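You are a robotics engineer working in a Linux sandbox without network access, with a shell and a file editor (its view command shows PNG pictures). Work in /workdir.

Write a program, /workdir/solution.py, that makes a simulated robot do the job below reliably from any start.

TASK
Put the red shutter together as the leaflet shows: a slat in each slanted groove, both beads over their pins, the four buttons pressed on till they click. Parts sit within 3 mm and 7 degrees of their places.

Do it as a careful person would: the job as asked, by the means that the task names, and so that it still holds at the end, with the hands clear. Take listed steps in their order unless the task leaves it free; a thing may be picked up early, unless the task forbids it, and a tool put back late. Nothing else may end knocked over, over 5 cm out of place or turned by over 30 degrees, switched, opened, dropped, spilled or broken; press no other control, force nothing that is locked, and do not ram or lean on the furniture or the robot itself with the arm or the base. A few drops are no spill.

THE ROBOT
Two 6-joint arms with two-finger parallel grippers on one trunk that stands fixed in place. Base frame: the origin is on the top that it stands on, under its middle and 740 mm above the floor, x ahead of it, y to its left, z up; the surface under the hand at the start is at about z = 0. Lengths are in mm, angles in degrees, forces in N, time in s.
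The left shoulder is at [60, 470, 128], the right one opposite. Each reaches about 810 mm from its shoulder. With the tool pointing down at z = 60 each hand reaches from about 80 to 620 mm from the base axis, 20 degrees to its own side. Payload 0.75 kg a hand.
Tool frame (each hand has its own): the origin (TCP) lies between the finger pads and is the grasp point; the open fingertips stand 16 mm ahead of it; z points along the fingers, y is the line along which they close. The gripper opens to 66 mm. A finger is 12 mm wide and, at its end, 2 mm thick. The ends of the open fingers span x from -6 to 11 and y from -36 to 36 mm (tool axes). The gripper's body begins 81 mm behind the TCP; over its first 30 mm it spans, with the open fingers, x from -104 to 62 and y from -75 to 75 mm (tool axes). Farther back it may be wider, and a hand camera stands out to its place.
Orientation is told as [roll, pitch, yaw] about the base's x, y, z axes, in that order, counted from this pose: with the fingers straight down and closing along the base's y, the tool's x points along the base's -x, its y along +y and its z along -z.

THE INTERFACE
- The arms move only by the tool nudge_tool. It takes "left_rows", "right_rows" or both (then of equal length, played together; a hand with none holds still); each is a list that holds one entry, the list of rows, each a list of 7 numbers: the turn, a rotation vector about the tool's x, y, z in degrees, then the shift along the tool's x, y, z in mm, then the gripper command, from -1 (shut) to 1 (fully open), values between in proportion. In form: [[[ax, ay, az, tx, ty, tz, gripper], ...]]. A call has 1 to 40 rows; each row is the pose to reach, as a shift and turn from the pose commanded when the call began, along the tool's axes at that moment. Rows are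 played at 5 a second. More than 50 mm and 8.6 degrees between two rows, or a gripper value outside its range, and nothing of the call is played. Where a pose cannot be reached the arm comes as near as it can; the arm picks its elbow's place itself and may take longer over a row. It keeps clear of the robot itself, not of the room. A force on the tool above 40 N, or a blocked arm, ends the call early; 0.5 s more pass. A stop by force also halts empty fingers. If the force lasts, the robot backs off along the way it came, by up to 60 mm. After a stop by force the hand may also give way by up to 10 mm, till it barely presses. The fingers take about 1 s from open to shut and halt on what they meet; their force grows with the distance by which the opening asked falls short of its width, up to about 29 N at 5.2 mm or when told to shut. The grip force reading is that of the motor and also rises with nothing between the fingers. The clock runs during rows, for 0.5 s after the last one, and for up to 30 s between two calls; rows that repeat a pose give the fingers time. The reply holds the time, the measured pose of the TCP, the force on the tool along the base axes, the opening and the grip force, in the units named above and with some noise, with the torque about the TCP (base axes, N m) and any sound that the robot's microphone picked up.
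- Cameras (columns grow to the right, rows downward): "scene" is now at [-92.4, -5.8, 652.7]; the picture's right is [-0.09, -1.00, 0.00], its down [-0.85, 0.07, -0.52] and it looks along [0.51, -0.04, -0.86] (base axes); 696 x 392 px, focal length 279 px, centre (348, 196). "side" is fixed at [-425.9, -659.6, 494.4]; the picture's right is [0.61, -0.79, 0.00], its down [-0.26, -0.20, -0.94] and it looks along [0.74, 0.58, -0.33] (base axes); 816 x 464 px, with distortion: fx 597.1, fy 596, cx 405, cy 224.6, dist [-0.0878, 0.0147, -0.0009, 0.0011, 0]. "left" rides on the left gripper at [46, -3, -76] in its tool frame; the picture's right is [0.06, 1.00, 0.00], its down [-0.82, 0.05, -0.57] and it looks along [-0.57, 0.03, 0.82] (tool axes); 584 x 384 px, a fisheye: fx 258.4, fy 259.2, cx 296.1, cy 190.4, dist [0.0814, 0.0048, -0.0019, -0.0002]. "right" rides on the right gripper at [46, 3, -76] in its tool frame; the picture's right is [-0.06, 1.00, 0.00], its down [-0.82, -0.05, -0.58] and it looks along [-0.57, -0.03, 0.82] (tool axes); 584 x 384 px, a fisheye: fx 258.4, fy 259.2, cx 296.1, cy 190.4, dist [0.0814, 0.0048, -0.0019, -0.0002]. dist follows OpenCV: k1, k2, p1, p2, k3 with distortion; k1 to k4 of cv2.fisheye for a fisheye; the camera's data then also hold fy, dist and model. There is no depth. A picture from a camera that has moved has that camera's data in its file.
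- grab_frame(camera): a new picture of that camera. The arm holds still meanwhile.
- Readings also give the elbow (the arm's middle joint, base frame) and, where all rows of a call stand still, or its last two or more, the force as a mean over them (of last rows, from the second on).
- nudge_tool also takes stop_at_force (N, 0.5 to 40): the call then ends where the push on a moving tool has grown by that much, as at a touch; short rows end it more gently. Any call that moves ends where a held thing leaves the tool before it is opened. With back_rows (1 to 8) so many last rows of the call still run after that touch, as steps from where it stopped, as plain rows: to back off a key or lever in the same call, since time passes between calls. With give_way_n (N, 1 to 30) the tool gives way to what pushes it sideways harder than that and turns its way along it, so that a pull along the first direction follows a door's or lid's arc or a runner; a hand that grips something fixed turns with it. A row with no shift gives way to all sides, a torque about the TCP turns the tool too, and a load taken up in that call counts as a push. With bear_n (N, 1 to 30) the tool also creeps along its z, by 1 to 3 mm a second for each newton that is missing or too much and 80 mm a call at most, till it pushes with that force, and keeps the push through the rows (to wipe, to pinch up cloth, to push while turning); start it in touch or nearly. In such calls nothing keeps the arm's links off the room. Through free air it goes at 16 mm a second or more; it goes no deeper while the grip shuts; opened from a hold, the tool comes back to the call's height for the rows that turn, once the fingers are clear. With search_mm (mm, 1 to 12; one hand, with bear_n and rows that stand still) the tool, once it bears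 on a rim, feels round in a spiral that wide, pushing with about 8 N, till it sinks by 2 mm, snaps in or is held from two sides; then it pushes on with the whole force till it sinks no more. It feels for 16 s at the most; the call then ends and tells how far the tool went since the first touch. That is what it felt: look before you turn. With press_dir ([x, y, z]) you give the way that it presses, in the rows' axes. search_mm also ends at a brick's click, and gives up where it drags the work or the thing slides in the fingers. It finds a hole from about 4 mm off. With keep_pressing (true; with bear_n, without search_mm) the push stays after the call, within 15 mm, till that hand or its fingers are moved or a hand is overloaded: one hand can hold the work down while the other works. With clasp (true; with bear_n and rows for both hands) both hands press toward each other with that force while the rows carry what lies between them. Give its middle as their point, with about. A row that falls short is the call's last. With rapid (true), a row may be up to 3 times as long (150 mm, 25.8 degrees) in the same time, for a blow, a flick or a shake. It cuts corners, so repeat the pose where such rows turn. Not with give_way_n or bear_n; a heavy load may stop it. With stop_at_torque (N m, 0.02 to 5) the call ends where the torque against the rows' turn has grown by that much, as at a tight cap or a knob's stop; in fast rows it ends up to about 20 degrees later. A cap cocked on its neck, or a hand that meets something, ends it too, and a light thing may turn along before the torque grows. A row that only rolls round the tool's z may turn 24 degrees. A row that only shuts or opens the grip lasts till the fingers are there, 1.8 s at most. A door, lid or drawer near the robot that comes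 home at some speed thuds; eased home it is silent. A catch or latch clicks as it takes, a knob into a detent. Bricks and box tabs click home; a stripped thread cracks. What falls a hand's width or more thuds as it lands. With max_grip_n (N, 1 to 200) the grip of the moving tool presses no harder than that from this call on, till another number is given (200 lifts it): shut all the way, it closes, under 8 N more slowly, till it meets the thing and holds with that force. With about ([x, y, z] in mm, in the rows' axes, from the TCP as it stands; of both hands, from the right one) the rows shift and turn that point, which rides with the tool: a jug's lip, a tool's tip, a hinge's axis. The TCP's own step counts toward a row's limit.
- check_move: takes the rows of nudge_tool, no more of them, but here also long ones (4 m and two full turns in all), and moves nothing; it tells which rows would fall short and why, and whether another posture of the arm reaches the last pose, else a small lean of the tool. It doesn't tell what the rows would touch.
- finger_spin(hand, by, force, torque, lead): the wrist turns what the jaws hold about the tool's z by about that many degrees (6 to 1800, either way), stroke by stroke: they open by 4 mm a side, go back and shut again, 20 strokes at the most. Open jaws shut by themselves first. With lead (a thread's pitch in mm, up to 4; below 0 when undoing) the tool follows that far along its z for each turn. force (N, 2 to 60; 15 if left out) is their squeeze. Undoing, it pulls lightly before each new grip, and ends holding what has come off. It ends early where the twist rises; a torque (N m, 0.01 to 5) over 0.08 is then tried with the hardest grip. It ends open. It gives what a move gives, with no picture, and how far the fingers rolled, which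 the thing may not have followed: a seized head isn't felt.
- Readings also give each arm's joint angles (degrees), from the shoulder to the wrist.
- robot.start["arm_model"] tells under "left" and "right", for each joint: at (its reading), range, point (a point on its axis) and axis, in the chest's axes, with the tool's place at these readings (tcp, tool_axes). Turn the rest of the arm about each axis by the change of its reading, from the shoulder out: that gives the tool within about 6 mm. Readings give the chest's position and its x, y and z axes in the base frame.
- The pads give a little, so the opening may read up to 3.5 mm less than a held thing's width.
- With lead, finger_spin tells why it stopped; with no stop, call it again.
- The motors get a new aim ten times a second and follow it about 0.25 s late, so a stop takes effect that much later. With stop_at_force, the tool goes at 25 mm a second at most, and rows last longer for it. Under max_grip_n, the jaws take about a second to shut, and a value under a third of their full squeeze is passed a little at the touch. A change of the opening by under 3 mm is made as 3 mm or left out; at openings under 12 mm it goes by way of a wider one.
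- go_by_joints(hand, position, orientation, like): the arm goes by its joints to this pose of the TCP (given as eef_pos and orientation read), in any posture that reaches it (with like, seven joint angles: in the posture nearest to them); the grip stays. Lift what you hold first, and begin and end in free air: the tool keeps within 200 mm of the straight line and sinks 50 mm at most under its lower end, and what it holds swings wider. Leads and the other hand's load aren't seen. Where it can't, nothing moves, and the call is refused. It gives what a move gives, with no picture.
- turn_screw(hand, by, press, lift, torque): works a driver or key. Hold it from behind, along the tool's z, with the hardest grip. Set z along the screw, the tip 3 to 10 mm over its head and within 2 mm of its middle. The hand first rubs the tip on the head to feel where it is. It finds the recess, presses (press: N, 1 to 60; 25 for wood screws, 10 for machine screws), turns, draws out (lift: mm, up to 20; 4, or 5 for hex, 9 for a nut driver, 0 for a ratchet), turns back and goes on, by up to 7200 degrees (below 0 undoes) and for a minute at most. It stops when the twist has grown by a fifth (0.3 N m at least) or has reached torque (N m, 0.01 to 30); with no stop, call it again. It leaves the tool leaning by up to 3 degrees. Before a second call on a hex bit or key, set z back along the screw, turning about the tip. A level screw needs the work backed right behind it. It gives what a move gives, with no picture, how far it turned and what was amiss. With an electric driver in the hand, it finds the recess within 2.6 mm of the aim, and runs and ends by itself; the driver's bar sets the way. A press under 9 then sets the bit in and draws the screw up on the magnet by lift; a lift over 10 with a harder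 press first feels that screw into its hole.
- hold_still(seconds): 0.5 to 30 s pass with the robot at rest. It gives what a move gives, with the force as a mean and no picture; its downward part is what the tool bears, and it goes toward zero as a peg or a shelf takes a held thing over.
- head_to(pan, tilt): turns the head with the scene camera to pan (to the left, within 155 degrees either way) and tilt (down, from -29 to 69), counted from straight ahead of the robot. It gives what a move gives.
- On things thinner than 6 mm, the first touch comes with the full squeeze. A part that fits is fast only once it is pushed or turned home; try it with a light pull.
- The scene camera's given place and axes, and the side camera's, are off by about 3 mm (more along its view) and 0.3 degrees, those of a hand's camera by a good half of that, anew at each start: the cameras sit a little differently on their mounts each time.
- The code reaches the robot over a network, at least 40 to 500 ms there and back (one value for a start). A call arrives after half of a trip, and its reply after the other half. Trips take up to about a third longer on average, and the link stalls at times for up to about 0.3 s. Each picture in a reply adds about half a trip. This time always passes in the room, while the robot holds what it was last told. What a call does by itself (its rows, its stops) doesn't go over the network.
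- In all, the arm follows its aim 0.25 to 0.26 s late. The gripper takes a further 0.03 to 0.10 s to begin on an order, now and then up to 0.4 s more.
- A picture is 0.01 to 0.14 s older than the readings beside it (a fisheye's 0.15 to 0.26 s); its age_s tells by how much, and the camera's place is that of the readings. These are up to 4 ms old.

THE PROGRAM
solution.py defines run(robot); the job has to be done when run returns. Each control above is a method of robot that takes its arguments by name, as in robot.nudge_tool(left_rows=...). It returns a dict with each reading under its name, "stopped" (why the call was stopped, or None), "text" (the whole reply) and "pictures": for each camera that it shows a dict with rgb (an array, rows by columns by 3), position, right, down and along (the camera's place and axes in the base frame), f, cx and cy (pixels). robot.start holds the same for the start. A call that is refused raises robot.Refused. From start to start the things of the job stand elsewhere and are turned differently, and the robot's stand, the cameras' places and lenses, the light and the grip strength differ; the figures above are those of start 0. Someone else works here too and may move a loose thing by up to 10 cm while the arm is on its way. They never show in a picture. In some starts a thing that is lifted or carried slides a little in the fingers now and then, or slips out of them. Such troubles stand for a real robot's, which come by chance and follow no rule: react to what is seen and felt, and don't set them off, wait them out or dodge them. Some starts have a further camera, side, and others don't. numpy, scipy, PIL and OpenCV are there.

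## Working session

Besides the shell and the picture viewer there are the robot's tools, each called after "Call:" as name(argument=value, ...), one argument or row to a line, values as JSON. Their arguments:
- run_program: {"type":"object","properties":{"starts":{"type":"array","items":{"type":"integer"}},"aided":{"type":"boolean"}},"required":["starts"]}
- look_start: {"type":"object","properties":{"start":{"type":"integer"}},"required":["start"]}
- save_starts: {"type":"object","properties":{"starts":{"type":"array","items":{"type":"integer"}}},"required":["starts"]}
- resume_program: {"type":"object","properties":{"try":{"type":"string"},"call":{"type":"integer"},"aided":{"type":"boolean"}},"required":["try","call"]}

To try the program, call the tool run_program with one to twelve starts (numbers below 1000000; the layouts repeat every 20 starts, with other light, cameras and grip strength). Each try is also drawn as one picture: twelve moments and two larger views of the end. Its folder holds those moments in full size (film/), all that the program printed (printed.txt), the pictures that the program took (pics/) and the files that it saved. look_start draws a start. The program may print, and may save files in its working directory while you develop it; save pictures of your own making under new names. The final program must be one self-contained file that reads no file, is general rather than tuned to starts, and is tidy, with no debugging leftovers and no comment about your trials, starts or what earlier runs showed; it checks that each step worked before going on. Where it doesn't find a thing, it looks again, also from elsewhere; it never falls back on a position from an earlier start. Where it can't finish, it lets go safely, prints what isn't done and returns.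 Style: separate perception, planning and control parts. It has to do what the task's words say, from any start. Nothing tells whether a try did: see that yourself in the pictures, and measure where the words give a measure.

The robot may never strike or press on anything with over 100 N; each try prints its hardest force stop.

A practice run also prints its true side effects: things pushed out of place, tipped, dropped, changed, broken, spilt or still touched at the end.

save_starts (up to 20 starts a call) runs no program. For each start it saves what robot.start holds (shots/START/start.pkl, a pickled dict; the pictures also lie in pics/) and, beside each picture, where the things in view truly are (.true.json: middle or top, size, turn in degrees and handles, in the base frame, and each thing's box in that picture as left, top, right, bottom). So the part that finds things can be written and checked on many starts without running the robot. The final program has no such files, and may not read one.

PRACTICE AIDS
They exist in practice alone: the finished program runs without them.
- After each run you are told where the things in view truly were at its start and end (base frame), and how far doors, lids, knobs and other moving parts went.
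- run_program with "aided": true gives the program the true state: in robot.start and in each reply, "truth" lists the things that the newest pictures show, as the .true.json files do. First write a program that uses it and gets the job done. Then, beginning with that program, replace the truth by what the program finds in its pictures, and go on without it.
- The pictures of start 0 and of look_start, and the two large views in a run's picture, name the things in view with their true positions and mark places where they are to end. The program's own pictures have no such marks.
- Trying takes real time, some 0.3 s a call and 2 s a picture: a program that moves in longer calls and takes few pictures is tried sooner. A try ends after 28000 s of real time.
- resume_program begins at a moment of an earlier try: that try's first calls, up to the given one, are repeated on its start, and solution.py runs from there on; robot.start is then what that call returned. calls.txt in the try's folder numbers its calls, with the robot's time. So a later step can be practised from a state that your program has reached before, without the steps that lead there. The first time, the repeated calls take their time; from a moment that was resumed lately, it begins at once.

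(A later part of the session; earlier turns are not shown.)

View /workdir/v/z.png

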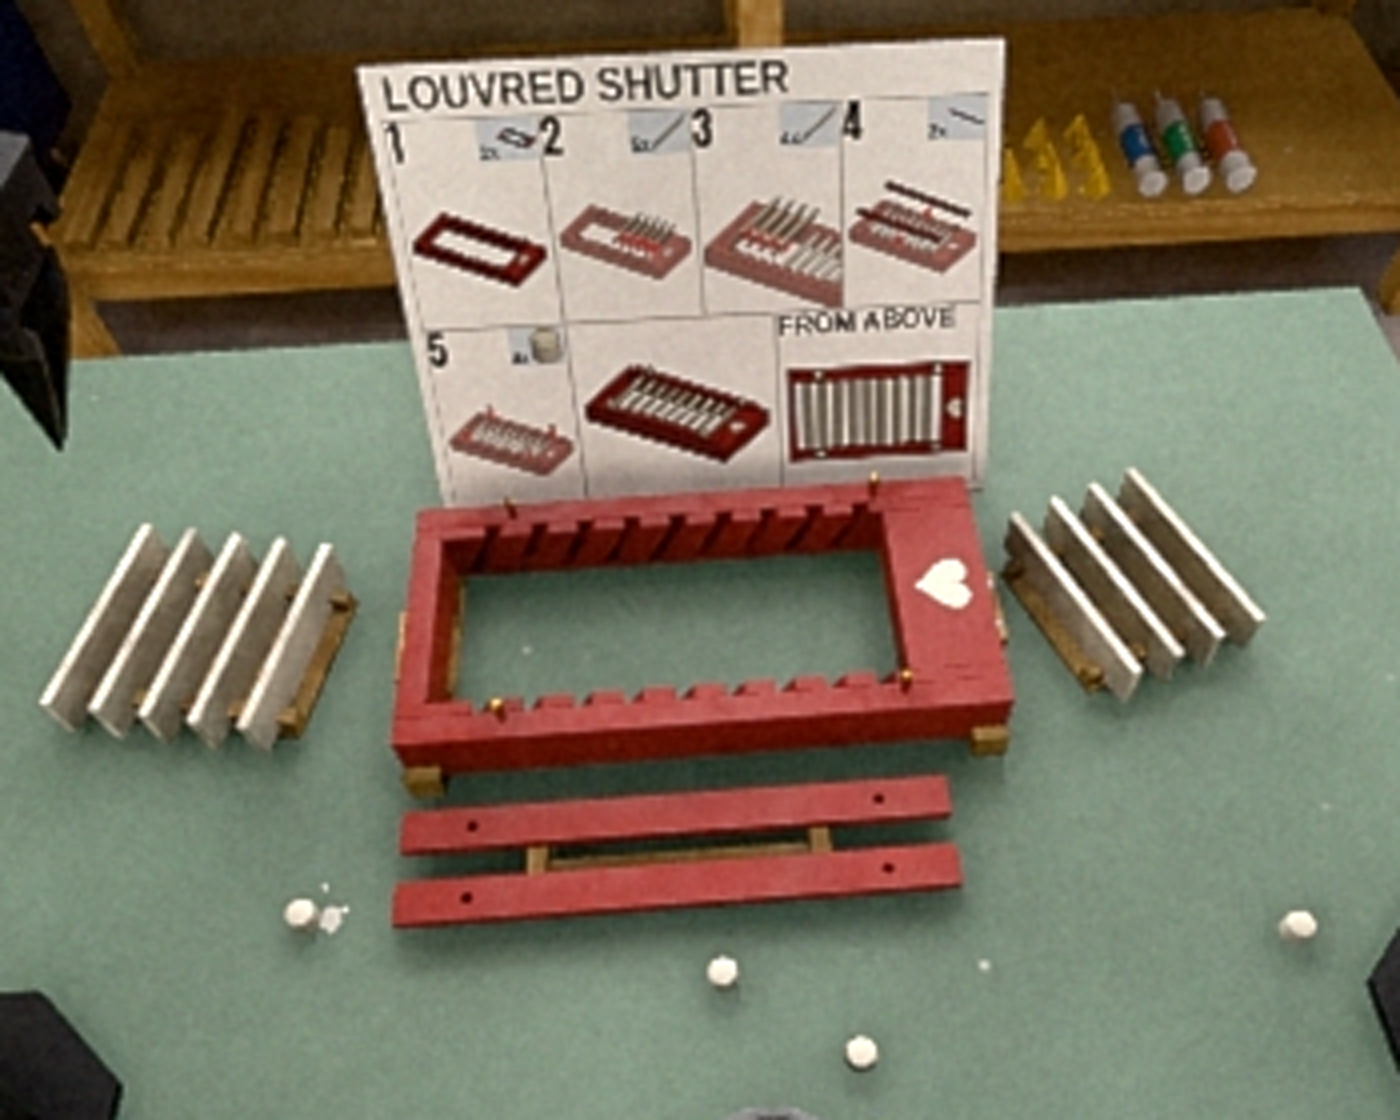

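View /workdir/v/m0.png

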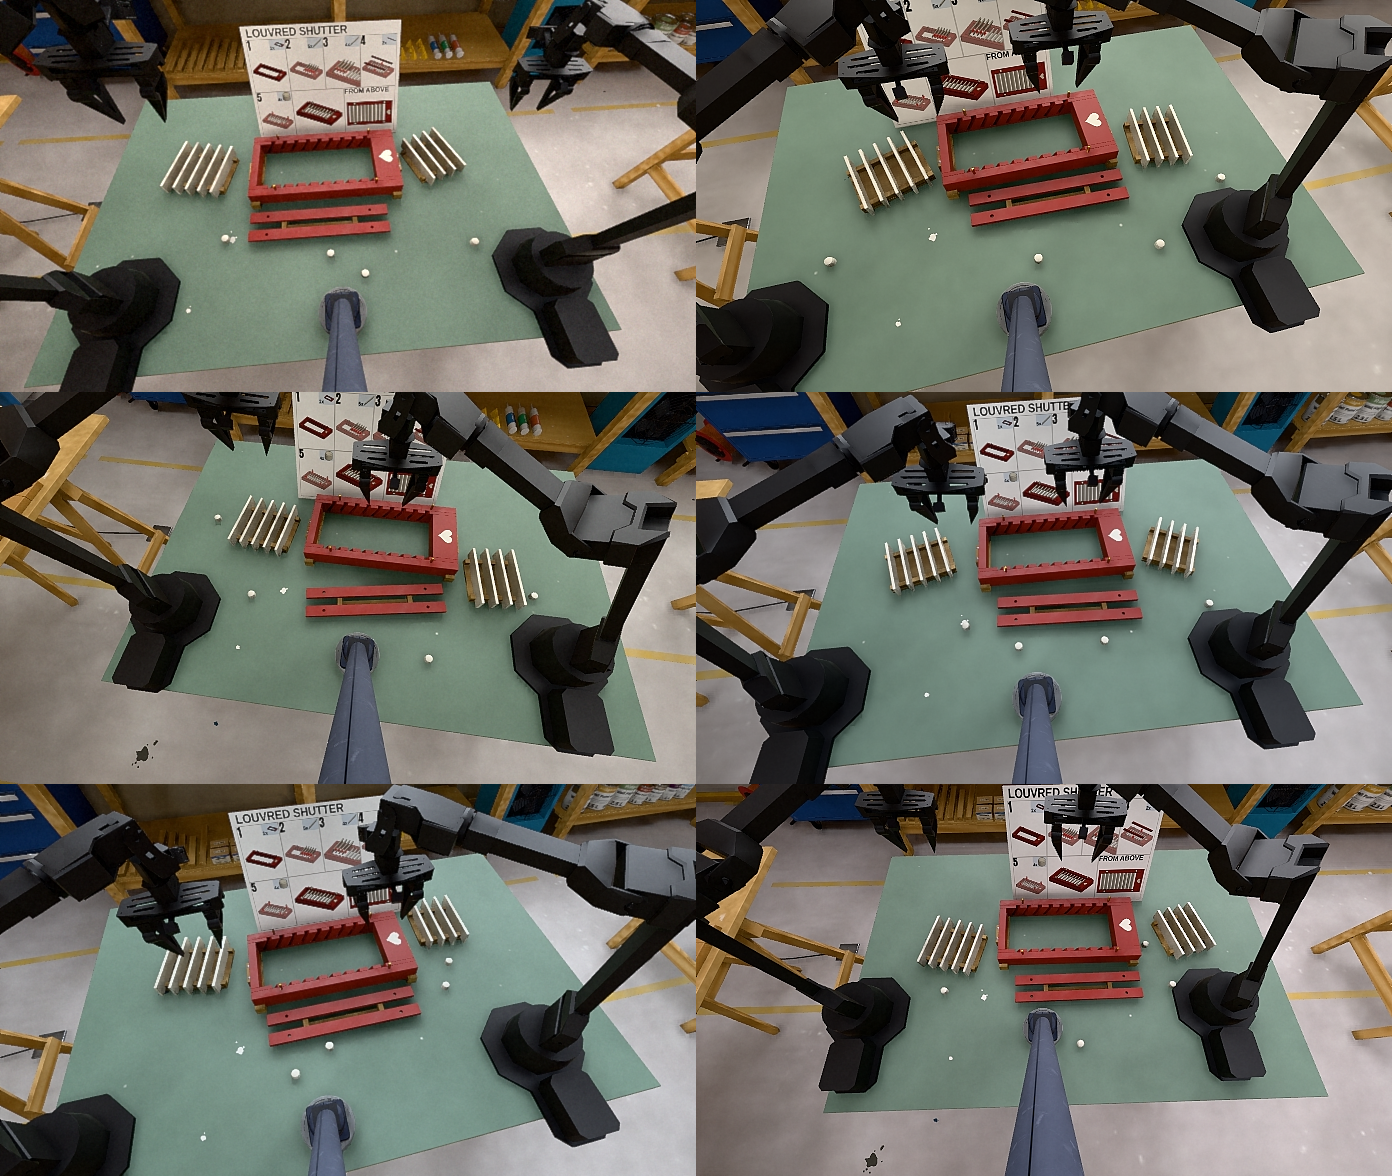

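View /workdir/v/m1.png

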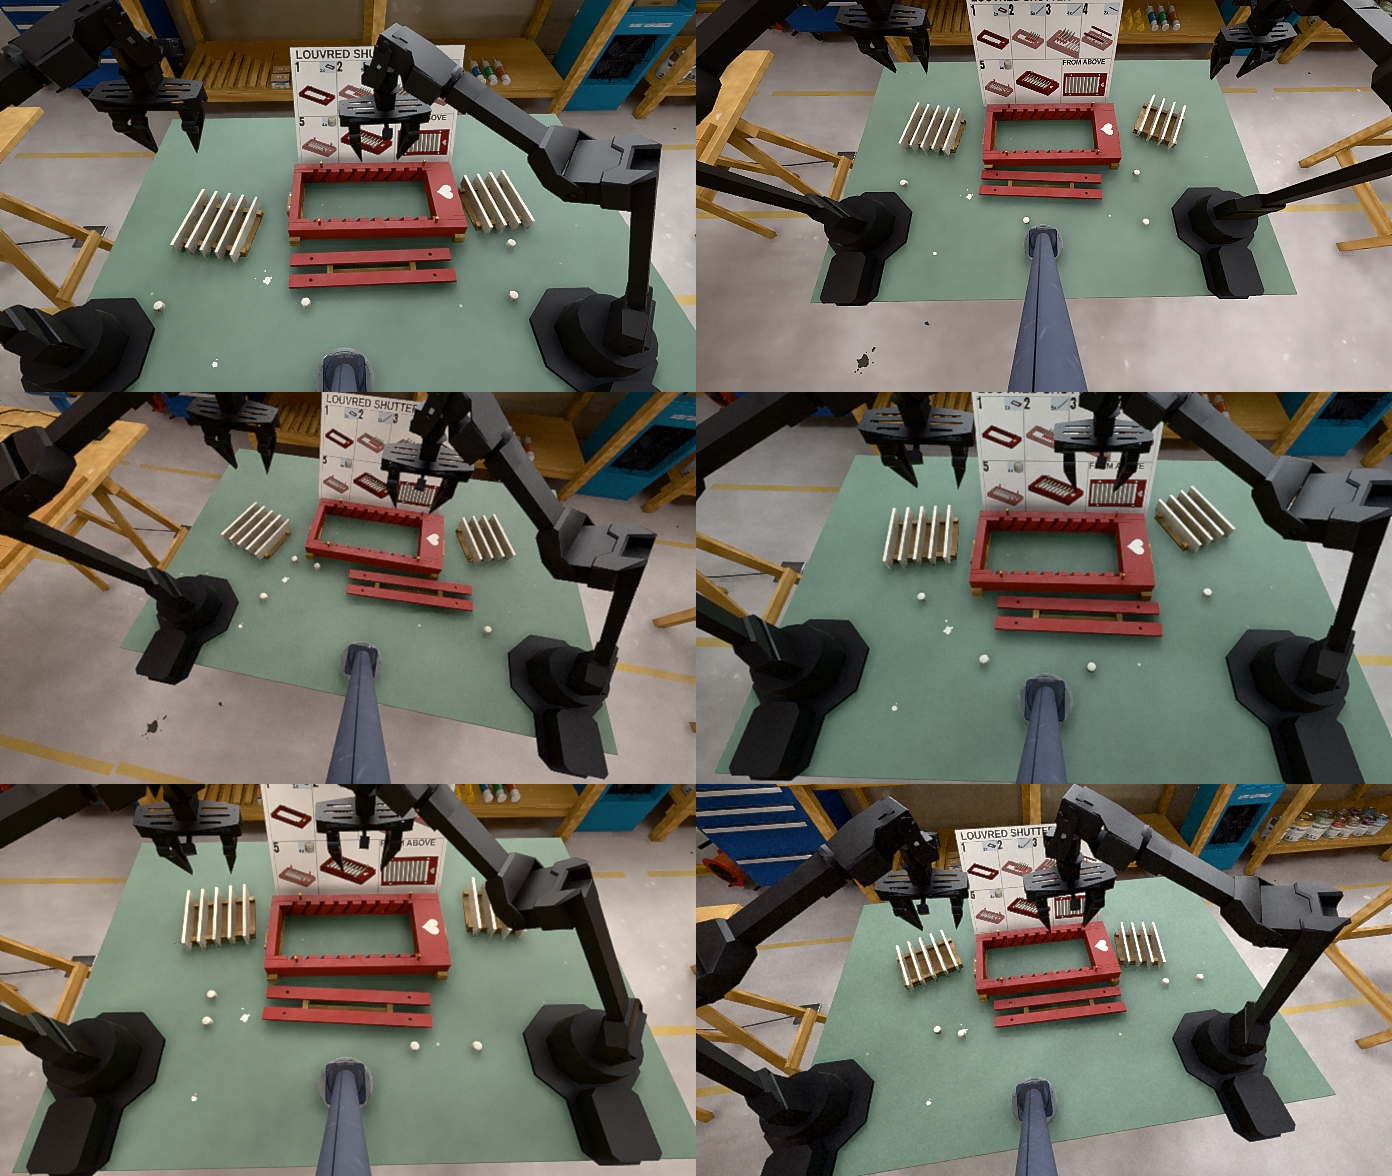

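View /workdir/v/m2.png

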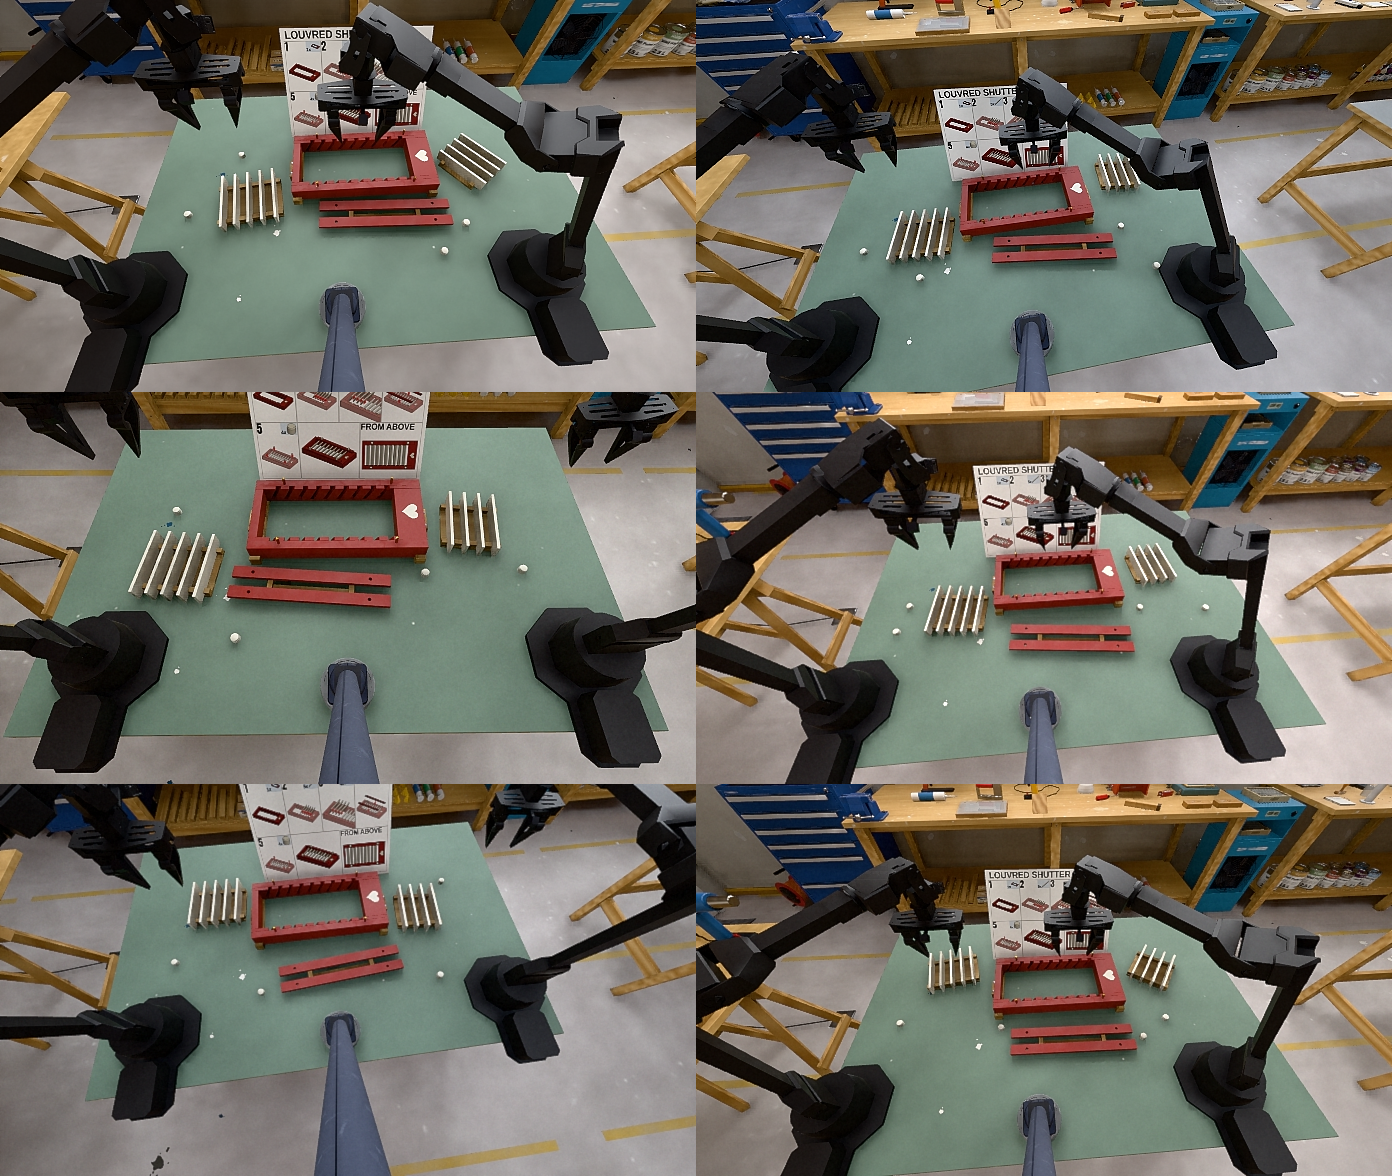

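```bash
cd /workdir; cat > truth.py <<'E'
import json,glob,pickle,numpy as np
def things(s):
    th={}
    for f in glob.glob(f'/workdir/shots/{s}/pics/*.true.json'):
        for t in json.load(open(f))['things']:
            th[(t['name'],tuple(t['centre']))]=t
    return [th[k] for k in sorted(th)]
def start(s): return pickle.load(open(f'/workdir/shots/{s}/start.pkl','rb'))
if __name__=='__main__':
  for s in range(20):
    T=things(s)
    g=lambda n:[t for t in T if n in t['name']]
    sl=np.array([t['centre'] for t in g('shutter slat')])
    out=[]
    for side in (sl[sl[:,1]>0],sl[sl[:,1]<0]):
        side=side[np.argsort(side[:,1])]; d=side[-1]-side[0]
        out.append((len(side),side.mean(0)[:2].round().tolist(),round(np.degrees(np.arctan2(-d[0],d[1]))),round(np.hypot(d[0],d[1])/(len(side)-1),1)))
    print(s,'F',[(t['centre'][:2],t['yaw']) for t in g('frame')],'B',[(t['centre'][:2],t['yaw']) for t in g('bead')][:1],out,[tuple(int(v) for v in t['centre'][:2]) for t in g('button')], set(t['name'] for t in T)-{'cover bead','shutter slat','wooden button','red shutter frame'})
E
python3 truth.py | sed 's/\.0//g;s/np.float64//g'
```

```text
0 F [] B [([194, 43], -90)] [(5, [409, 370], -13, (34.1)), (4, [403, -288], 21, (33.9))] [(83, -58), (138, -336), (138, 19), (197, 277)] {'slat comb'}
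1 F [([390, -80], -90)] B [([204, -100], -92)] [(5, [372, 245], 19, (33.9)), (4, [329, -399], -6, (34.2))] [(71, -303), (98, -47), (188, 369), (191, -504)] set()
2 F [([340, -30], -90)] B [([121, -34], -81)] [(5, [330, 305], -7, (34)), (4, [244, -334], 4, (34.1))] [(17, -168), (123, 290), (213, -436), (349, 457)] set()
3 F [([390, -80], -90)] B [([179, -95], -92)] [(5, [383, 285], 17, (33.9)), (4, [356, -408], -27, (34))] [(115, -169), (121, 32), (183, -450), (185, 156)] set()
4 F [([390, -80], -90)] B [([198, -80], -90)] [(5, [444, 260], -11, (33.8)), (4, [446, -400], 0, (34))] [(115, 49), (159, -32), (249, -345), (317, -383)] set()
5 F [([290, -80], -90)] B [([91, -102], -89)] [(5, [253, 259], -15, (33.8)), (4, [284, -432], 15, (34.2))] [(-38, -97), (117, -369), (117, 274), (248, -316)] set()
6 F [([390, -80], -90)] B [([189, -63], -89)] [(5, [328, 288], -11, (34.2)), (4, [378, -376], 8, (34))] [(144, 372), (145, 77), (149, -349), (270, -386)] set()
7 F [] B [([151, 5], -93)] [(5, [369, 342], -11, (33.9)), (4, [388, -384], -26, (34.1))] [(61, -284), (71, 45), (190, 406), (212, -283)] {'slat comb'}
8 F [([390, 20], -90)] B [([202, -100], -88)] [(5, [340, 393], -22, (33.9)), (4, [444, -316], 19, (33.8))] [(130, 303), (153, -317), (257, 178), (267, 252)] set()
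9 F [([340, -30], -90)] B [([156, -66], -91)] [(5, [379, 311], 6, (33.9)), (4, [449, -360], 29, (33.9))] [(73, -91), (83, 126), (221, 281), (248, -359)] set()
10 F [([340, -30], -90)] B [([139, -5], -94)] [(5, [400, 303], 7, (34)), (4, [414, -373], -5, (34.1))] [(75, -266), (77, -140), (138, 288), (199, 289)] set()
11 F [([390, -80], -90)] B [([203, -96], -90)] [(5, [435, 267], 20, (34)), (4, [398, -380], -9, (34.1))] [(189, 166), (209, 228), (267, -520), (267, -415)] set()
12 F [([390, -80], -90)] B [([205, -125], -92)] [(5, [292, 238], 8, (34)), (4, [384, -402], 38, (33.9))] [(119, -261), (192, -338), (263, 403), (461, 287)] set()
13 F [([390, -30], -90)] B [([187, -88], -97)] [(5, [312, 288], -3, (34.1)), (4, [462, -372], -5, (33.8))] [(115, -365), (186, 282), (253, -312), (291, 452)] set()
14 F [] B [([190, 82], -94)] [(5, [264, 377], -5, (34.1)), (4, [376, -297], -6, (34.2))] [(102, 230), (250, -177), (258, -399), (431, 422)] {'slat comb'}
15 F [([390, -80], -90)] B [([157, -99], -95)] [(5, [296, 236], -5, (33.9)), (4, [432, -416], 4, (34.1))] [(243, 411), (253, -540), (271, -334), (330, 392)] set()
16 F [] B [([156, -26], -85)] [(5, [450, 340], -1, (33.8)), (4, [352, -288], -4, (34.1))] [(125, -303), (140, 206), (264, 454), (460, -400)] {'slat comb'}
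17 F [([390, -80], -90)] B [([169, -105], -91)] [(5, [476, 275], 11, (34.1)), (4, [436, -421], -35, (34))] [(192, -313), (248, -401), (249, 100), (283, 404)] set()
18 F [([390, -80], -90)] B [([205, -110], -92)] [(5, [370, 234], -10, (34)), (4, [493, -406], 3, (34.1))] [(152, 160), (191, 388), (247, -470), (291, -430)] set()
19 F [([390, 20], -90)] B [([190, -22], -91)] [(5, [348, 348], 35, (33.7)), (4, [255, -314], 18, (34))] [(78, 219), (88, -90), (190, 254), (440, -281)] set()
```

```bash
cd /workdir; cat > solution.py <<'E'
import numpy as np
def run(robot):
    print([k for k in robot.start.keys()])
    print([a for a in dir(robot) if not a.startswith('_')])
    for t in robot.start.get('truth',[])[:30]: print(t)
    r=robot.nudge_tool(left_rows=[[[0,0,0,0,-20,0,1],[0,0,0,0,-40,0,1]]])
    print(r['text']); print(list(r['pictures']), list(r))
    r=robot.grab_frame(camera='left'); print(r['text']); print(list(r))
    r=robot.hold_still(seconds=1); print(r['text'])
    r=robot.check_move(left_rows=[[[0,0,0,0,-20,0,1],[0,0,0,0,-700,0,1]]]); print(r['text']); print(list(r))
    r=robot.head_to(pan=0,tilt=60); print(r['text']); print(list(r['pictures']))
E
```

```text
(no output)
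```

Call:
run_program(
  starts=[1],
  aided=true,
)

```text
start 1: the program ran to its end; ended at 5 s after 5 calls; force stops 0; side effects: none; picture: runs/002_start1/film.png
truly, at the start (base frame, mm): shutter slat middle [350.0, 309.0, 24.0], turned -90.0 degrees; shutter slat middle [361.0, 277.0, 24.0], turned -90.0 degrees; shutter slat middle [372.0, 245.0, 24.0], turned -90.0 degrees; shutter slat middle [383.0, 213.0, 24.0], turned -90.0 degrees; shutter slat middle [395.0, 181.0, 24.0], turned -90.0 degrees; shutter slat middle [334.0, -348.0, 24.0], turned -90.0 degrees; shutter slat middle [330.0, -382.0, 24.0], turned -90.0 degrees; shutter slat middle [327.0, -416.0, 24.0], turned -90.0 degrees; shutter slat middle [324.0, -450.0, 24.0], turned -90.0 degrees; cover bead middle [204.0, -100.0, 17.0], turned -92.0 degrees; cover bead middle [253.0, -101.0, 17.0], turned -92.0 degrees; wooden button middle [188.0, 369.0, 8.0], turned 33.0 degrees; wooden button middle [98.0, -47.0, 8.0], turned -123.0 degrees; wooden button middle [71.0, -303.0, 8.0], turned 179.0 degrees; wooden button middle [191.0, -504.0, 8.0], turned -10.0 degrees; red shutter frame middle [390.0, -80.0, 40.0], turned -90.0 degrees
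truly, at the end (base frame, mm): shutter slat middle [350.0, 309.0, 24.0], turned -90.0 degrees; shutter slat middle [361.0, 277.0, 24.0], turned -90.0 degrees; shutter slat middle [372.0, 245.0, 24.0], turned -90.0 degrees; shutter slat middle [383.0, 213.0, 24.0], turned -90.0 degrees; shutter slat middle [395.0, 181.0, 24.0], turned -90.0 degrees; shutter slat middle [334.0, -348.0, 24.0], turned -90.0 degrees; shutter slat middle [330.0, -382.0, 24.0], turned -90.0 degrees; shutter slat middle [327.0, -416.0, 24.0], turned -90.0 degrees; shutter slat middle [324.0, -450.0, 24.0], turned -90.0 degrees; cover bead middle [204.0, -100.0, 17.0], turned -92.0 degrees; cover bead middle [253.0, -101.0, 17.0], turned -92.0 degrees; wooden button middle [188.0, 369.0, 8.0], turned 33.0 degrees; wooden button middle [98.0, -47.0, 8.0], turned -123.0 degrees; wooden button middle [71.0, -303.0, 8.0], turned 179.0 degrees; wooden button middle [191.0, -504.0, 8.0], turned -10.0 degrees; red shutter frame middle [390.0, -80.0, 40.0], turned -90.0 degrees
e: 0.1
right_joint angles: [51.5, 14.5, 0.0, 65.6, 0.0, 100.8, 51.2]
right_elbow: [143.0, -365.9, 403.0]
left joints allow a turn about the tool's z of: [230.0, -120.0]
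chest position: [0.0, 0.0, 127.9]
chest axes: [[1.0, 0.0, 0.0], [0.0, 1.0, 0.0], [0.0, 0.0, 1.0]]
head pan, tilt: [-12.6, 61.8]
[] ['stopped', 'text', 'clock', 'left_eef_pos', 'left_orientation', 'left_wrist_force', 'left_ft_torque', 'left_width', 'left_grasp_force', 'left_joint angles', 'left_elbow', 'right_eef_pos', 'right_orientation', 'right_wrist_force', 'right_ft_torque', 'right_width', 'right_grasp_force', 'right_joint angles', 'right_elbow', "left joints allow a turn about the tool's z of", 'chest position', 'chest axes', 'head pan, tilt', 'truth', 'pictures']
taken
['stopped', 'text', 'taken', 'truth', 'pictures']
clock: 3.2
left_eef_pos: [330.9, 73.3, 234.3]
left_orientation: [0.4, 0.3, -0.5]
left_wrist_force: [-5.7, 9.4, -4.8]
left_mean force: [-6.16, 9.09, -5.06]
left_ft_torque: [-0.14, -0.14, 0.0]
left_width: 66.1
left_grasp_force: 0.1
left_joint angles: [55.6, 27.1, 0.0, 50.2, 0.1, 103.3, 55.1]
left_elbow: [167.1, 313.0, 367.7]
right_eef_pos: [325.0, -137.2, 255.5]
right_orientation: [-0.7, 0.5, 0.2]
right_wrist_force: [-0.4, -0.1, -0.2]
right_mean force: [-0.14, -0.14, -0.09]
right_ft_torque: [0.0, 0.02, 0.01]
right_width: 66.1
right_grasp_force: 0.0
right_joint angles: [51.5, 14.5, 0.0, 65.6, 0.0, 100.8, 51.2]
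right_elbow: [143.0, -365.9, 403.0]
chest position: [0.0, 0.0, 127.9]
chest axes: [[1.0, 0.0, 0.0], [0.0, 1.0, 0.0], [0.0, 0.0, 1.0]]
head pan, tilt: [-12.6, 61.8]
left hand would fall short: row 2 (row 2: the arm is stretched; short by 655.0 mm and 0.0 degrees; no clear posture reaches the last pose from here)
['stopped', 'text', 'left hand would fall short', 'truth', 'pictures']
clock: 5.0
left_eef_pos: [330.9, 73.2, 234.3]
left_orientation: [0.4, 0.3, -0.5]
left_wrist_force: [-5.3, 8.0, -4.3]
left_ft_torque: [-0.12, -0.11, 0.0]
left_width: 66.1
left_grasp_force: 0.1
left_joint angles: [55.6, 27.1, 0.0, 50.1, 0.1, 103.3, 55.1]
left_elbow: [167.1, 313.0, 367.7]
right_eef_pos: [325.0, -137.2, 255.5]
right_orientation: [-0.7, 0.5, 0.2]
right_wrist_force: [-0.1, 0.1, 0.2]
right_ft_torque: [0.04, 0.01, 0.01]
right_width: 66.1
right_grasp_force: 0.0
right_joint angles: [51.5, 14.5, 0.0, 65.6, 0.0, 100.8, 51.2]
right_elbow: [143.0, -365.9, 403.0]
chest position: [0.0, 0.0, 127.9]
chest axes: [[1.0, 0.0, 0.0], [0.0, 1.0, 0.0], [0.0, 0.0, 1.0]]
head pan, tilt: [0.0, 60.0]
[]
```

```bash
cd /workdir; ls -R runs | head -50; cat runs/002_start1/calls.txt; head -c 3500 runs/002_start1/printed.txt | cut -c1-400
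```

```text
runs:
002_start1

runs/002_start1:
calls.txt
film
film.png
pics
printed.txt
solution.py

runs/002_start1/film:
00_0s.png
01_0s.png
02_0s.png
03_5s.png
04_5s.png
05_5s.png
06_5s.png
07_5s.png
08_5s.png
09_5s.png
10_5s.png
11_5s.png

runs/002_start1/pics:
000_left.json
000_left.png
000_right.json
000_right.png
000_scene.json
000_scene.png
000_side.json
000_side.png
002_left.json
002_left.png
1 1.1 s nudge_tool
2 1.3 s grab_frame
3 3.2 s hold_still
4 3.5 s check_move
5 5.0 s head_to
['stopped', 'text', 'clock', 'left_eef_pos', 'left_orientation', 'left_wrist_force', 'left_ft_torque', 'left_width', 'left_grasp_force', 'left_joint angles', 'left_elbow', 'right_eef_pos', 'right_orientation', 'right_wrist_force', 'right_ft_torque', 'right_width', 'right_grasp_force', 'right_joint angles', 'right_elbow', 'chest position', 'chest axes', 'head pan, tilt', 'truth', 'pictures', 'arm_m
['Refused', 'start']
{'name': 'shutter slat', 'centre': [350.0, 309.0, 24.0], 'size': [36.0, 158.0, 7.0], 'yaw': -90.0, 'tilt': 90, 'foot_top_z': [6.0, 42.0]}
{'name': 'shutter slat', 'centre': [361.0, 277.0, 24.0], 'size': [36.0, 158.0, 7.0], 'yaw': -90.0, 'tilt': 90, 'foot_top_z': [6.0, 42.0]}
{'name': 'shutter slat', 'centre': [372.0, 245.0, 24.0], 'size': [36.0, 158.0, 7.0], 'yaw': -90.0, 'tilt': 90, 'foot_top_z': [6.0, 42.0]}
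{'name': 'shutter slat', 'centre': [383.0, 213.0, 24.0], 'size': [36.0, 158.0, 7.0], 'yaw': -90.0, 'tilt': 90, 'foot_top_z': [6.0, 42.0]}
{'name': 'shutter slat', 'centre': [395.0, 181.0, 24.0], 'size': [36.0, 158.0, 7.0], 'yaw': -90.0, 'tilt': 90, 'foot_top_z': [6.0, 42.0]}
{'name': 'shutter slat', 'centre': [334.0, -348.0, 24.0], 'size': [36.0, 158.0, 7.0], 'yaw': -90.0, 'tilt': 90, 'foot_top_z': [6.0, 42.0]}
{'name': 'shutter slat', 'centre': [330.0, -382.0, 24.0], 'size': [36.0, 158.0, 7.0], 'yaw': -90.0, 'tilt': 90, 'foot_top_z': [6.0, 42.0]}
{'name': 'shutter slat', 'centre': [327.0, -416.0, 24.0], 'size': [36.0, 158.0, 7.0], 'yaw': -90.0, 'tilt': 90, 'foot_top_z': [6.0, 42.0]}
{'name': 'shutter slat', 'centre': [324.0, -450.0, 24.0], 'size': [36.0, 158.0, 7.0], 'yaw': -90.0, 'tilt': 90, 'foot_top_z': [6.0, 42.0]}
{'name': 'cover bead', 'centre': [204.0, -100.0, 17.0], 'size': [350.0, 27.0, 9.0], 'yaw': -92.0, 'tilt': 0, 'foot_top_z': [12.0, 21.0]}
{'name': 'cover bead', 'centre': [253.0, -101.0, 17.0], 'size': [350.0, 27.0, 9.0], 'yaw': -92.0, 'tilt': 0, 'foot_top_z': [12.0, 21.0]}
{'name': 'wooden button', 'centre': [188.0, 369.0, 8.0], 'size': [18.0, 18.0, 16.0], 'yaw': 33.0, 'tilt': 0, 'foot_top_z': [0.0, 16.0]}
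{'name': 'wooden button', 'centre': [98.0, -47.0, 8.0], 'size': [18.0, 18.0, 16.0], 'yaw': -123.0, 'tilt': 0, 'foot_top_z': [0.0, 16.0]}
{'name': 'wooden button', 'centre': [71.0, -303.0, 8.0], 'size': [18.0, 18.0, 16.0], 'yaw': 179.0, 'tilt': 0, 'foot_top_z': [0.0, 16.0]}
{'name': 'wooden button', 'centre': [191.0, -504.0, 8.0], 'size': [18.0, 18.0, 16.0], 'yaw': -10.0, 'tilt': 0, 'foot_top_z': [0.0, 16.0]}
{'name': 'red shutter frame', 'centre': [390.0, -80.0, 40.0], 'size': [400.0, 200.0, 61.0], 'yaw': -90.0, 'tilt': 0, 'foot_top_z': [9.0, 70.0]}
clock: 1.1
left_eef_pos: [330.6, 73.7, 233.9]
left_orientation: [0.5, 0.4, -0.5]
left_wrist_force: [-6.5, 10.1, -4.9]
left_ft_torque: [-0.12, -0.12, -0.02]
left_width: 66.1
left_grasp_force: 0.0
left_joint angles: [55.6, 27.0, 0.0, 50.4, 0.1, 103.2, 55.1]
left_elbow: [167.0, 313.9, 368.1]
right_eef_pos: [324.9, -137.2, 255.5]
right_orientation: [-0.7, 0.5, 0.2]
right_wrist_force: [0.0, 0.1, 1.6]
right_ft_torque: [0.01, 0.03, -0.03]
right_width: 66.1
right_grasp_force: 0.1
right_joint angles: [51.5, 14.5, 0.0, 65.6, 0.0, 100.8, 51.2]
right_elbow: [143.0, -365.9, 403.0]
left joints allow a turn about the tool's z of: [230.0, -120.0]
chest position: [0.0, 0.0, 127.9]
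chest axes: [[1.0, 0.0, 0.0], [0.0, 1.0, 0.0], [0.0, 0.0, 1.0]]
head pan, tilt: [-12.6, 61.8]
[] ['stopped', 'text', 'clock', 'left_eef_pos', 'left_orientation', 'left_wrist_force', 'left
```

View /workdir/runs/002_start1/film.png

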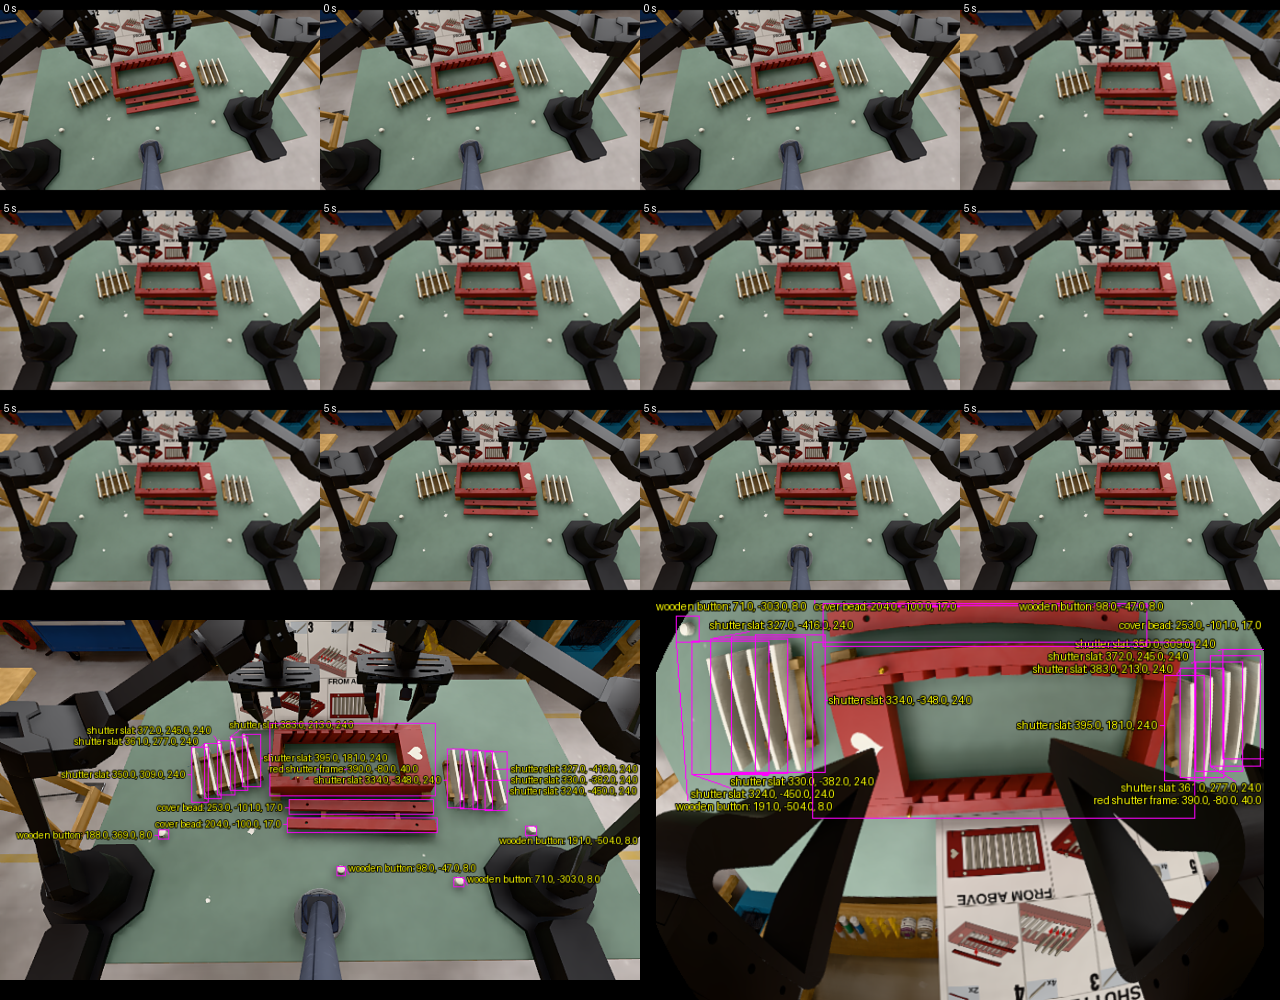

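```bash
cd /workdir; cat > base_dev.py <<'E'
import numpy as np, cv2, pickle
from scipy.spatial.transform import Rotation as Rot
R0=np.diag([-1.,1,-1])
def pose(p,rpy=(0,0,0)):
    T=np.eye(4); T[:3,:3]=Rot.from_euler('xyz',rpy,degrees=True).as_matrix()@R0; T[:3,3]=p; return T
class Arm:
    def __init__(s,robot,name,log):
        s.robot=robot; s.name=name; s.log=log; s.r=robot.start; s.cmd=s.meas(); s.g=1.0
    def meas(s): return pose(s.r[s.name+'_eef_pos'],s.r[s.name+'_orientation'])
    def rows(s,Ts,g=None):
        rows=[]; cur=s.cmd; inv=np.linalg.inv(s.cmd)
        for T in Ts:
            D=np.linalg.inv(cur)@T; rv=Rot.from_matrix(D[:3,:3]).as_rotvec()
            n=int(max(1,np.ceil(np.linalg.norm(D[:3,3])/35),np.ceil(np.degrees(np.linalg.norm(rv))/7)))
            for i in range(1,n+1):
                E=np.eye(4); E[:3,:3]=Rot.from_rotvec(rv*i/n).as_matrix(); E[:3,3]=D[:3,3]*i/n
                E=inv@cur@E
                rows.append([*Rot.from_matrix(E[:3,:3]).as_rotvec(degrees=True).tolist(),*E[:3,3].tolist(),s.g if g is None else g])
            cur=T
        return rows
    def go(s,*Ts,g=None,**kw):
        if g is not None: s.g=g
        rows=s.rows(Ts)
        s.r=s.robot.nudge_tool(**{s.name+'_rows':[rows]},**kw)
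        s.cmd=Ts[-1].copy()
        s.log.append(('go',s.name,s.cmd.copy(),{k:v for k,v in s.r.items() if k!='pictures'}))
        extra=[l for l in s.r['text'].split('\n') if not l.startswith(('left_','right_','chest','head','clock','left joints','right joints'))]
        if extra or s.r['stopped']: print('   ',s.r['stopped'],extra)
        return s.r
    def snap(s,cam=None):
        s.r=s.robot.hold_still(seconds=0.5)
        p=s.robot.grab_frame(camera=cam or s.name)['pictures'][cam or s.name]
        s.log.append(('pic',cam or s.name,s.cmd.copy(),{k:v for k,v in s.r.items() if k!='pictures'},p))
        return p
E
cat > exp1.py <<'E'
def run(robot):
    log=[]
    L=Arm(robot,'left',log); R=Arm(robot,'right',log)
    def shot(a,p,rpy):
        a.go(pose(p,rpy)); a.snap(); print(a.name,p,rpy,a.r[a.name+'_eef_pos'],a.r[a.name+'_orientation'],a.r[a.name+'_joint angles'])
    L.go(pose([300,420,260]))
    R.go(pose([380,-300,230]))
    for p,rpy in [([380,-288,120],(0,0,20)),([400,-130,160],(0,0,0)),([400,0,160],(0,0,0)),([400,-100,110],(0,0,0)),([400,0,110],(0,0,0)),
        ([330,-60,110],(0,20,0)),([330,-30,110],(0,-20,0)),([390,-60,110],(35,0,0)),([390,40,110],(35,0,0)),([390,120,110],(35,0,0)),([390,-20,120],(0,0,60)),([390,-60,120],(0,0,90)),([430,-80,110],(0,0,0)),([430,-80,190],(0,-30,0)),([400,20,230],(0,-40,0)),
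        ([230,-100,120],(0,0,0)),([230,-100,70],(0,0,0)),([138,-200,100],(0,0,90)),([83,-58,60],(0,0,90)),([83,-58,160],(0,0,90))]:
        shot(R,p,rpy)
    R.go(pose([300,-400,230]))
    for p,rpy in [([400,370,130],(0,0,-13)),([400,370,80],(0,0,-13)),([400,300,130],(0,0,-60)),([400,150,160],(0,0,0)),([400,150,110],(0,0,0)),([330,150,110],(0,20,0)),([390,120,120],(0,0,-70)),([450,130,110],(0,0,0)),([420,100,200],(0,-35,0)),([300,300,230],(0,0,0))]:
        shot(L,p,rpy)
    L.snap('scene')
    pickle.dump(log,open('log.pkl','wb'))
E
cat base_dev.py exp1.py > solution.py
```

```text
(no output)
```

Call:
run_program(
  starts=[0],
)

```text
start 0: the program ran to its end; ended at 134 s after 95 calls; force stops 0; side effects: none; picture: runs/003_start0/film.png
truly, at the start (base frame, mm): shutter slat middle [424.0, 436.0, 24.0], turned -90.0 degrees; shutter slat middle [417.0, 403.0, 24.0], turned -90.0 degrees; shutter slat middle [409.0, 370.0, 24.0], turned -90.0 degrees; shutter slat middle [402.0, 337.0, 24.0], turned -90.0 degrees; shutter slat middle [394.0, 303.0, 24.0], turned -90.0 degrees; shutter slat middle [385.0, -241.0, 24.0], turned -90.0 degrees; shutter slat middle [397.0, -273.0, 24.0], turned -90.0 degrees; shutter slat middle [409.0, -304.0, 24.0], turned -90.0 degrees; shutter slat middle [421.0, -336.0, 24.0], turned -90.0 degrees; cover bead middle [194.0, 43.0, 17.0], turned -90.0 degrees; cover bead middle [243.0, 43.0, 17.0], turned -90.0 degrees; wooden button middle [138.0, 19.0, 8.0], turned -72.0 degrees; wooden button middle [197.0, 277.0, 8.0], turned 110.0 degrees; wooden button middle [83.0, -58.0, 8.0], turned -146.0 degrees; wooden button middle [138.0, -336.0, 8.0], turned -172.0 degrees; slat comb middle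 [403.0, -288.0, 9.0], turned -69.0 degrees
truly, at the end (base frame, mm): shutter slat middle [424.0, 436.0, 24.0], turned -90.0 degrees; shutter slat middle [417.0, 403.0, 24.0], turned -90.0 degrees; shutter slat middle [409.0, 370.0, 24.0], turned -90.0 degrees; shutter slat middle [402.0, 337.0, 24.0], turned -90.0 degrees; shutter slat middle [394.0, 303.0, 24.0], turned -90.0 degrees; shutter slat middle [385.0, -241.0, 24.0], turned -90.0 degrees; shutter slat middle [397.0, -273.0, 24.0], turned -90.0 degrees; shutter slat middle [409.0, -304.0, 24.0], turned -90.0 degrees; shutter slat middle [421.0, -336.0, 24.0], turned -90.0 degrees; cover bead middle [194.0, 43.0, 17.0], turned -90.0 degrees; cover bead middle [243.0, 43.0, 17.0], turned -90.0 degrees; wooden button middle [138.0, 19.0, 8.0], turned -72.0 degrees; wooden button middle [197.0, 277.0, 8.0], turned 110.0 degrees; wooden button middle [83.0, -58.0, 8.0], turned -146.0 degrees; wooden button middle [138.0, -336.0, 8.0], turned -172.0 degrees; slat comb middle [409.0, 370.0, 9.0], turned -103.0 degrees
0] (35, 0, 0) [390.5, 11.1, 107.0] [34.2, -0.3, 0.2] [48.2, 31.2, 0.0, 74.6, 28.7, 51.0, 34.1]
right [390, 120, 110] (35, 0, 0) [389.5, 91.9, 104.3] [34.1, -0.3, 0.1] [53.8, 46.3, 0.0, 47.9, 22.6, 59.0, 46.4]
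right [390, -20, 120] (0, 0, 60) [391.7, -45.1, 105.0] [-0.5, 1.5, 59.6] [52.3, 41.8, 0.0, 49.6, -0.7, 90.1, -7.4]
right [390, -60, 120] (0, 0, 90) [389.9, -86.0, 107.0] [0.4, 1.6, 90.0] [49.6, 33.2, 0.0, 64.4, -0.8, 83.9, -40.4]
right [430, -80, 110] (0, 0, 0) [428.8, -106.1, 109.0] [-0.7, -0.1, 0.6] [44.8, 35.1, 0.0, 60.8, -0.6, 84.6, 44.2]
right [430, -80, 190] (0, -30, 0) [430.9, -104.2, 177.9] [-1.9, -29.4, 0.8] [53.7, 20.9, 0.0, 75.9, -26.2, 68.3, 59.9]
right [400, 20, 230] (0, -40, 0) [396.3, -5.2, 224.7] [-1.5, -40.1, 1.2] [66.0, 32.9, 0.0, 51.4, -37.0, 80.1, 66.7]
right [230, -100, 120] (0, 0, 0) [229.7, -124.8, 112.2] [-1.4, -0.4, 0.1] [64.3, 9.2, 0.0, 100.8, -1.0, 71.2, 64.4]
right [230, -100, 70] (0, 0, 0) [231.9, -126.1, 72.1] [-0.2, -0.9, 0.1] [63.9, 11.4, 0.0, 106.1, -1.0, 62.4, 64.2]
right [138, -200, 100] (0, 0, 90) [140.6, -224.9, 96.9] [-0.7, 1.0, 89.6] [72.6, -12.4, 0.0, 129.6, -1.1, 63.6, -16.6]
right [83, -58, 60] (0, 0, 90) [84.8, -88.5, 55.3] [-0.8, 1.0, 89.9] [86.7, 13.3, 0.0, 107.1, -1.0, 60.6, -2.7]
right [83, -58, 160] (0, 0, 90) [84.4, -87.8, 145.6] [-0.9, 2.2, 89.7] [86.9, 7.7, 0.0, 96.2, -1.0, 78.3, -2.7]
left [400, 370, 130] (0, 0, -13) [397.7, 369.4, 131.2] [-0.2, 0.6, -12.6] [16.5, 2.0, 0.0, 106.5, 0.2, 72.1, 3.7]
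left [400, 370, 80] (0, 0, -13) [402.5, 368.1, 84.9] [-0.2, -0.1, -12.7] [16.5, 5.8, 0.0, 111.1, 0.2, 63.1, 3.7]
left [400, 300, 130] (0, 0, -60) [399.8, 302.4, 129.7] [-0.1, -0.2, -59.6] [26.2, 6.4, 0.0, 101.1, 0.2, 72.5, -33.5]
left [400, 150, 160] (0, 0, 0) [400.3, 151.4, 159.1] [0.2, 0.2, -0.1] [43.1, 22.1, 0.0, 72.6, 0.0, 85.6, 43.0]
left [400, 150, 110] (0, 0, 0) [402.3, 149.8, 112.8] [0.0, 0.0, -0.1] [43.1, 23.9, 0.0, 78.7, 0.0, 77.4, 43.0]
left [330, 150, 110] (0, 20, 0) [332.6, 150.4, 111.4] [0.0, 19.5, 0.0] [43.3, 24.1, 0.0, 81.0, 13.3, 89.5, 41.5]
left [390, 120, 120] (0, 0, -70) [390.3, 121.3, 116.1] [-0.1, 0.7, -69.8] [46.7, 26.7, 0.0, 73.7, -0.2, 80.4, -23.1]
left [450, 130, 110] (0, 0, 0) [448.7, 130.0, 109.8] [0.4, 0.3, -0.4] [41.2, 34.7, 0.0, 61.3, -0.1, 84.5, 40.8]
left [420, 100, 200] (0, -35, 0) [420.5, 97.7, 190.5] [1.4, -34.2, -0.6] [56.5, 18.7, 0.0, 78.4, -31.3, 66.7, 64.7]
left [300, 300, 230] (0, 0, 0) [302.3, 298.2, 226.5] [0.1, 0.2, -0.1] [35.3, -11.6, 0.0, 103.0, 0.1, 88.8, 35.1]
```

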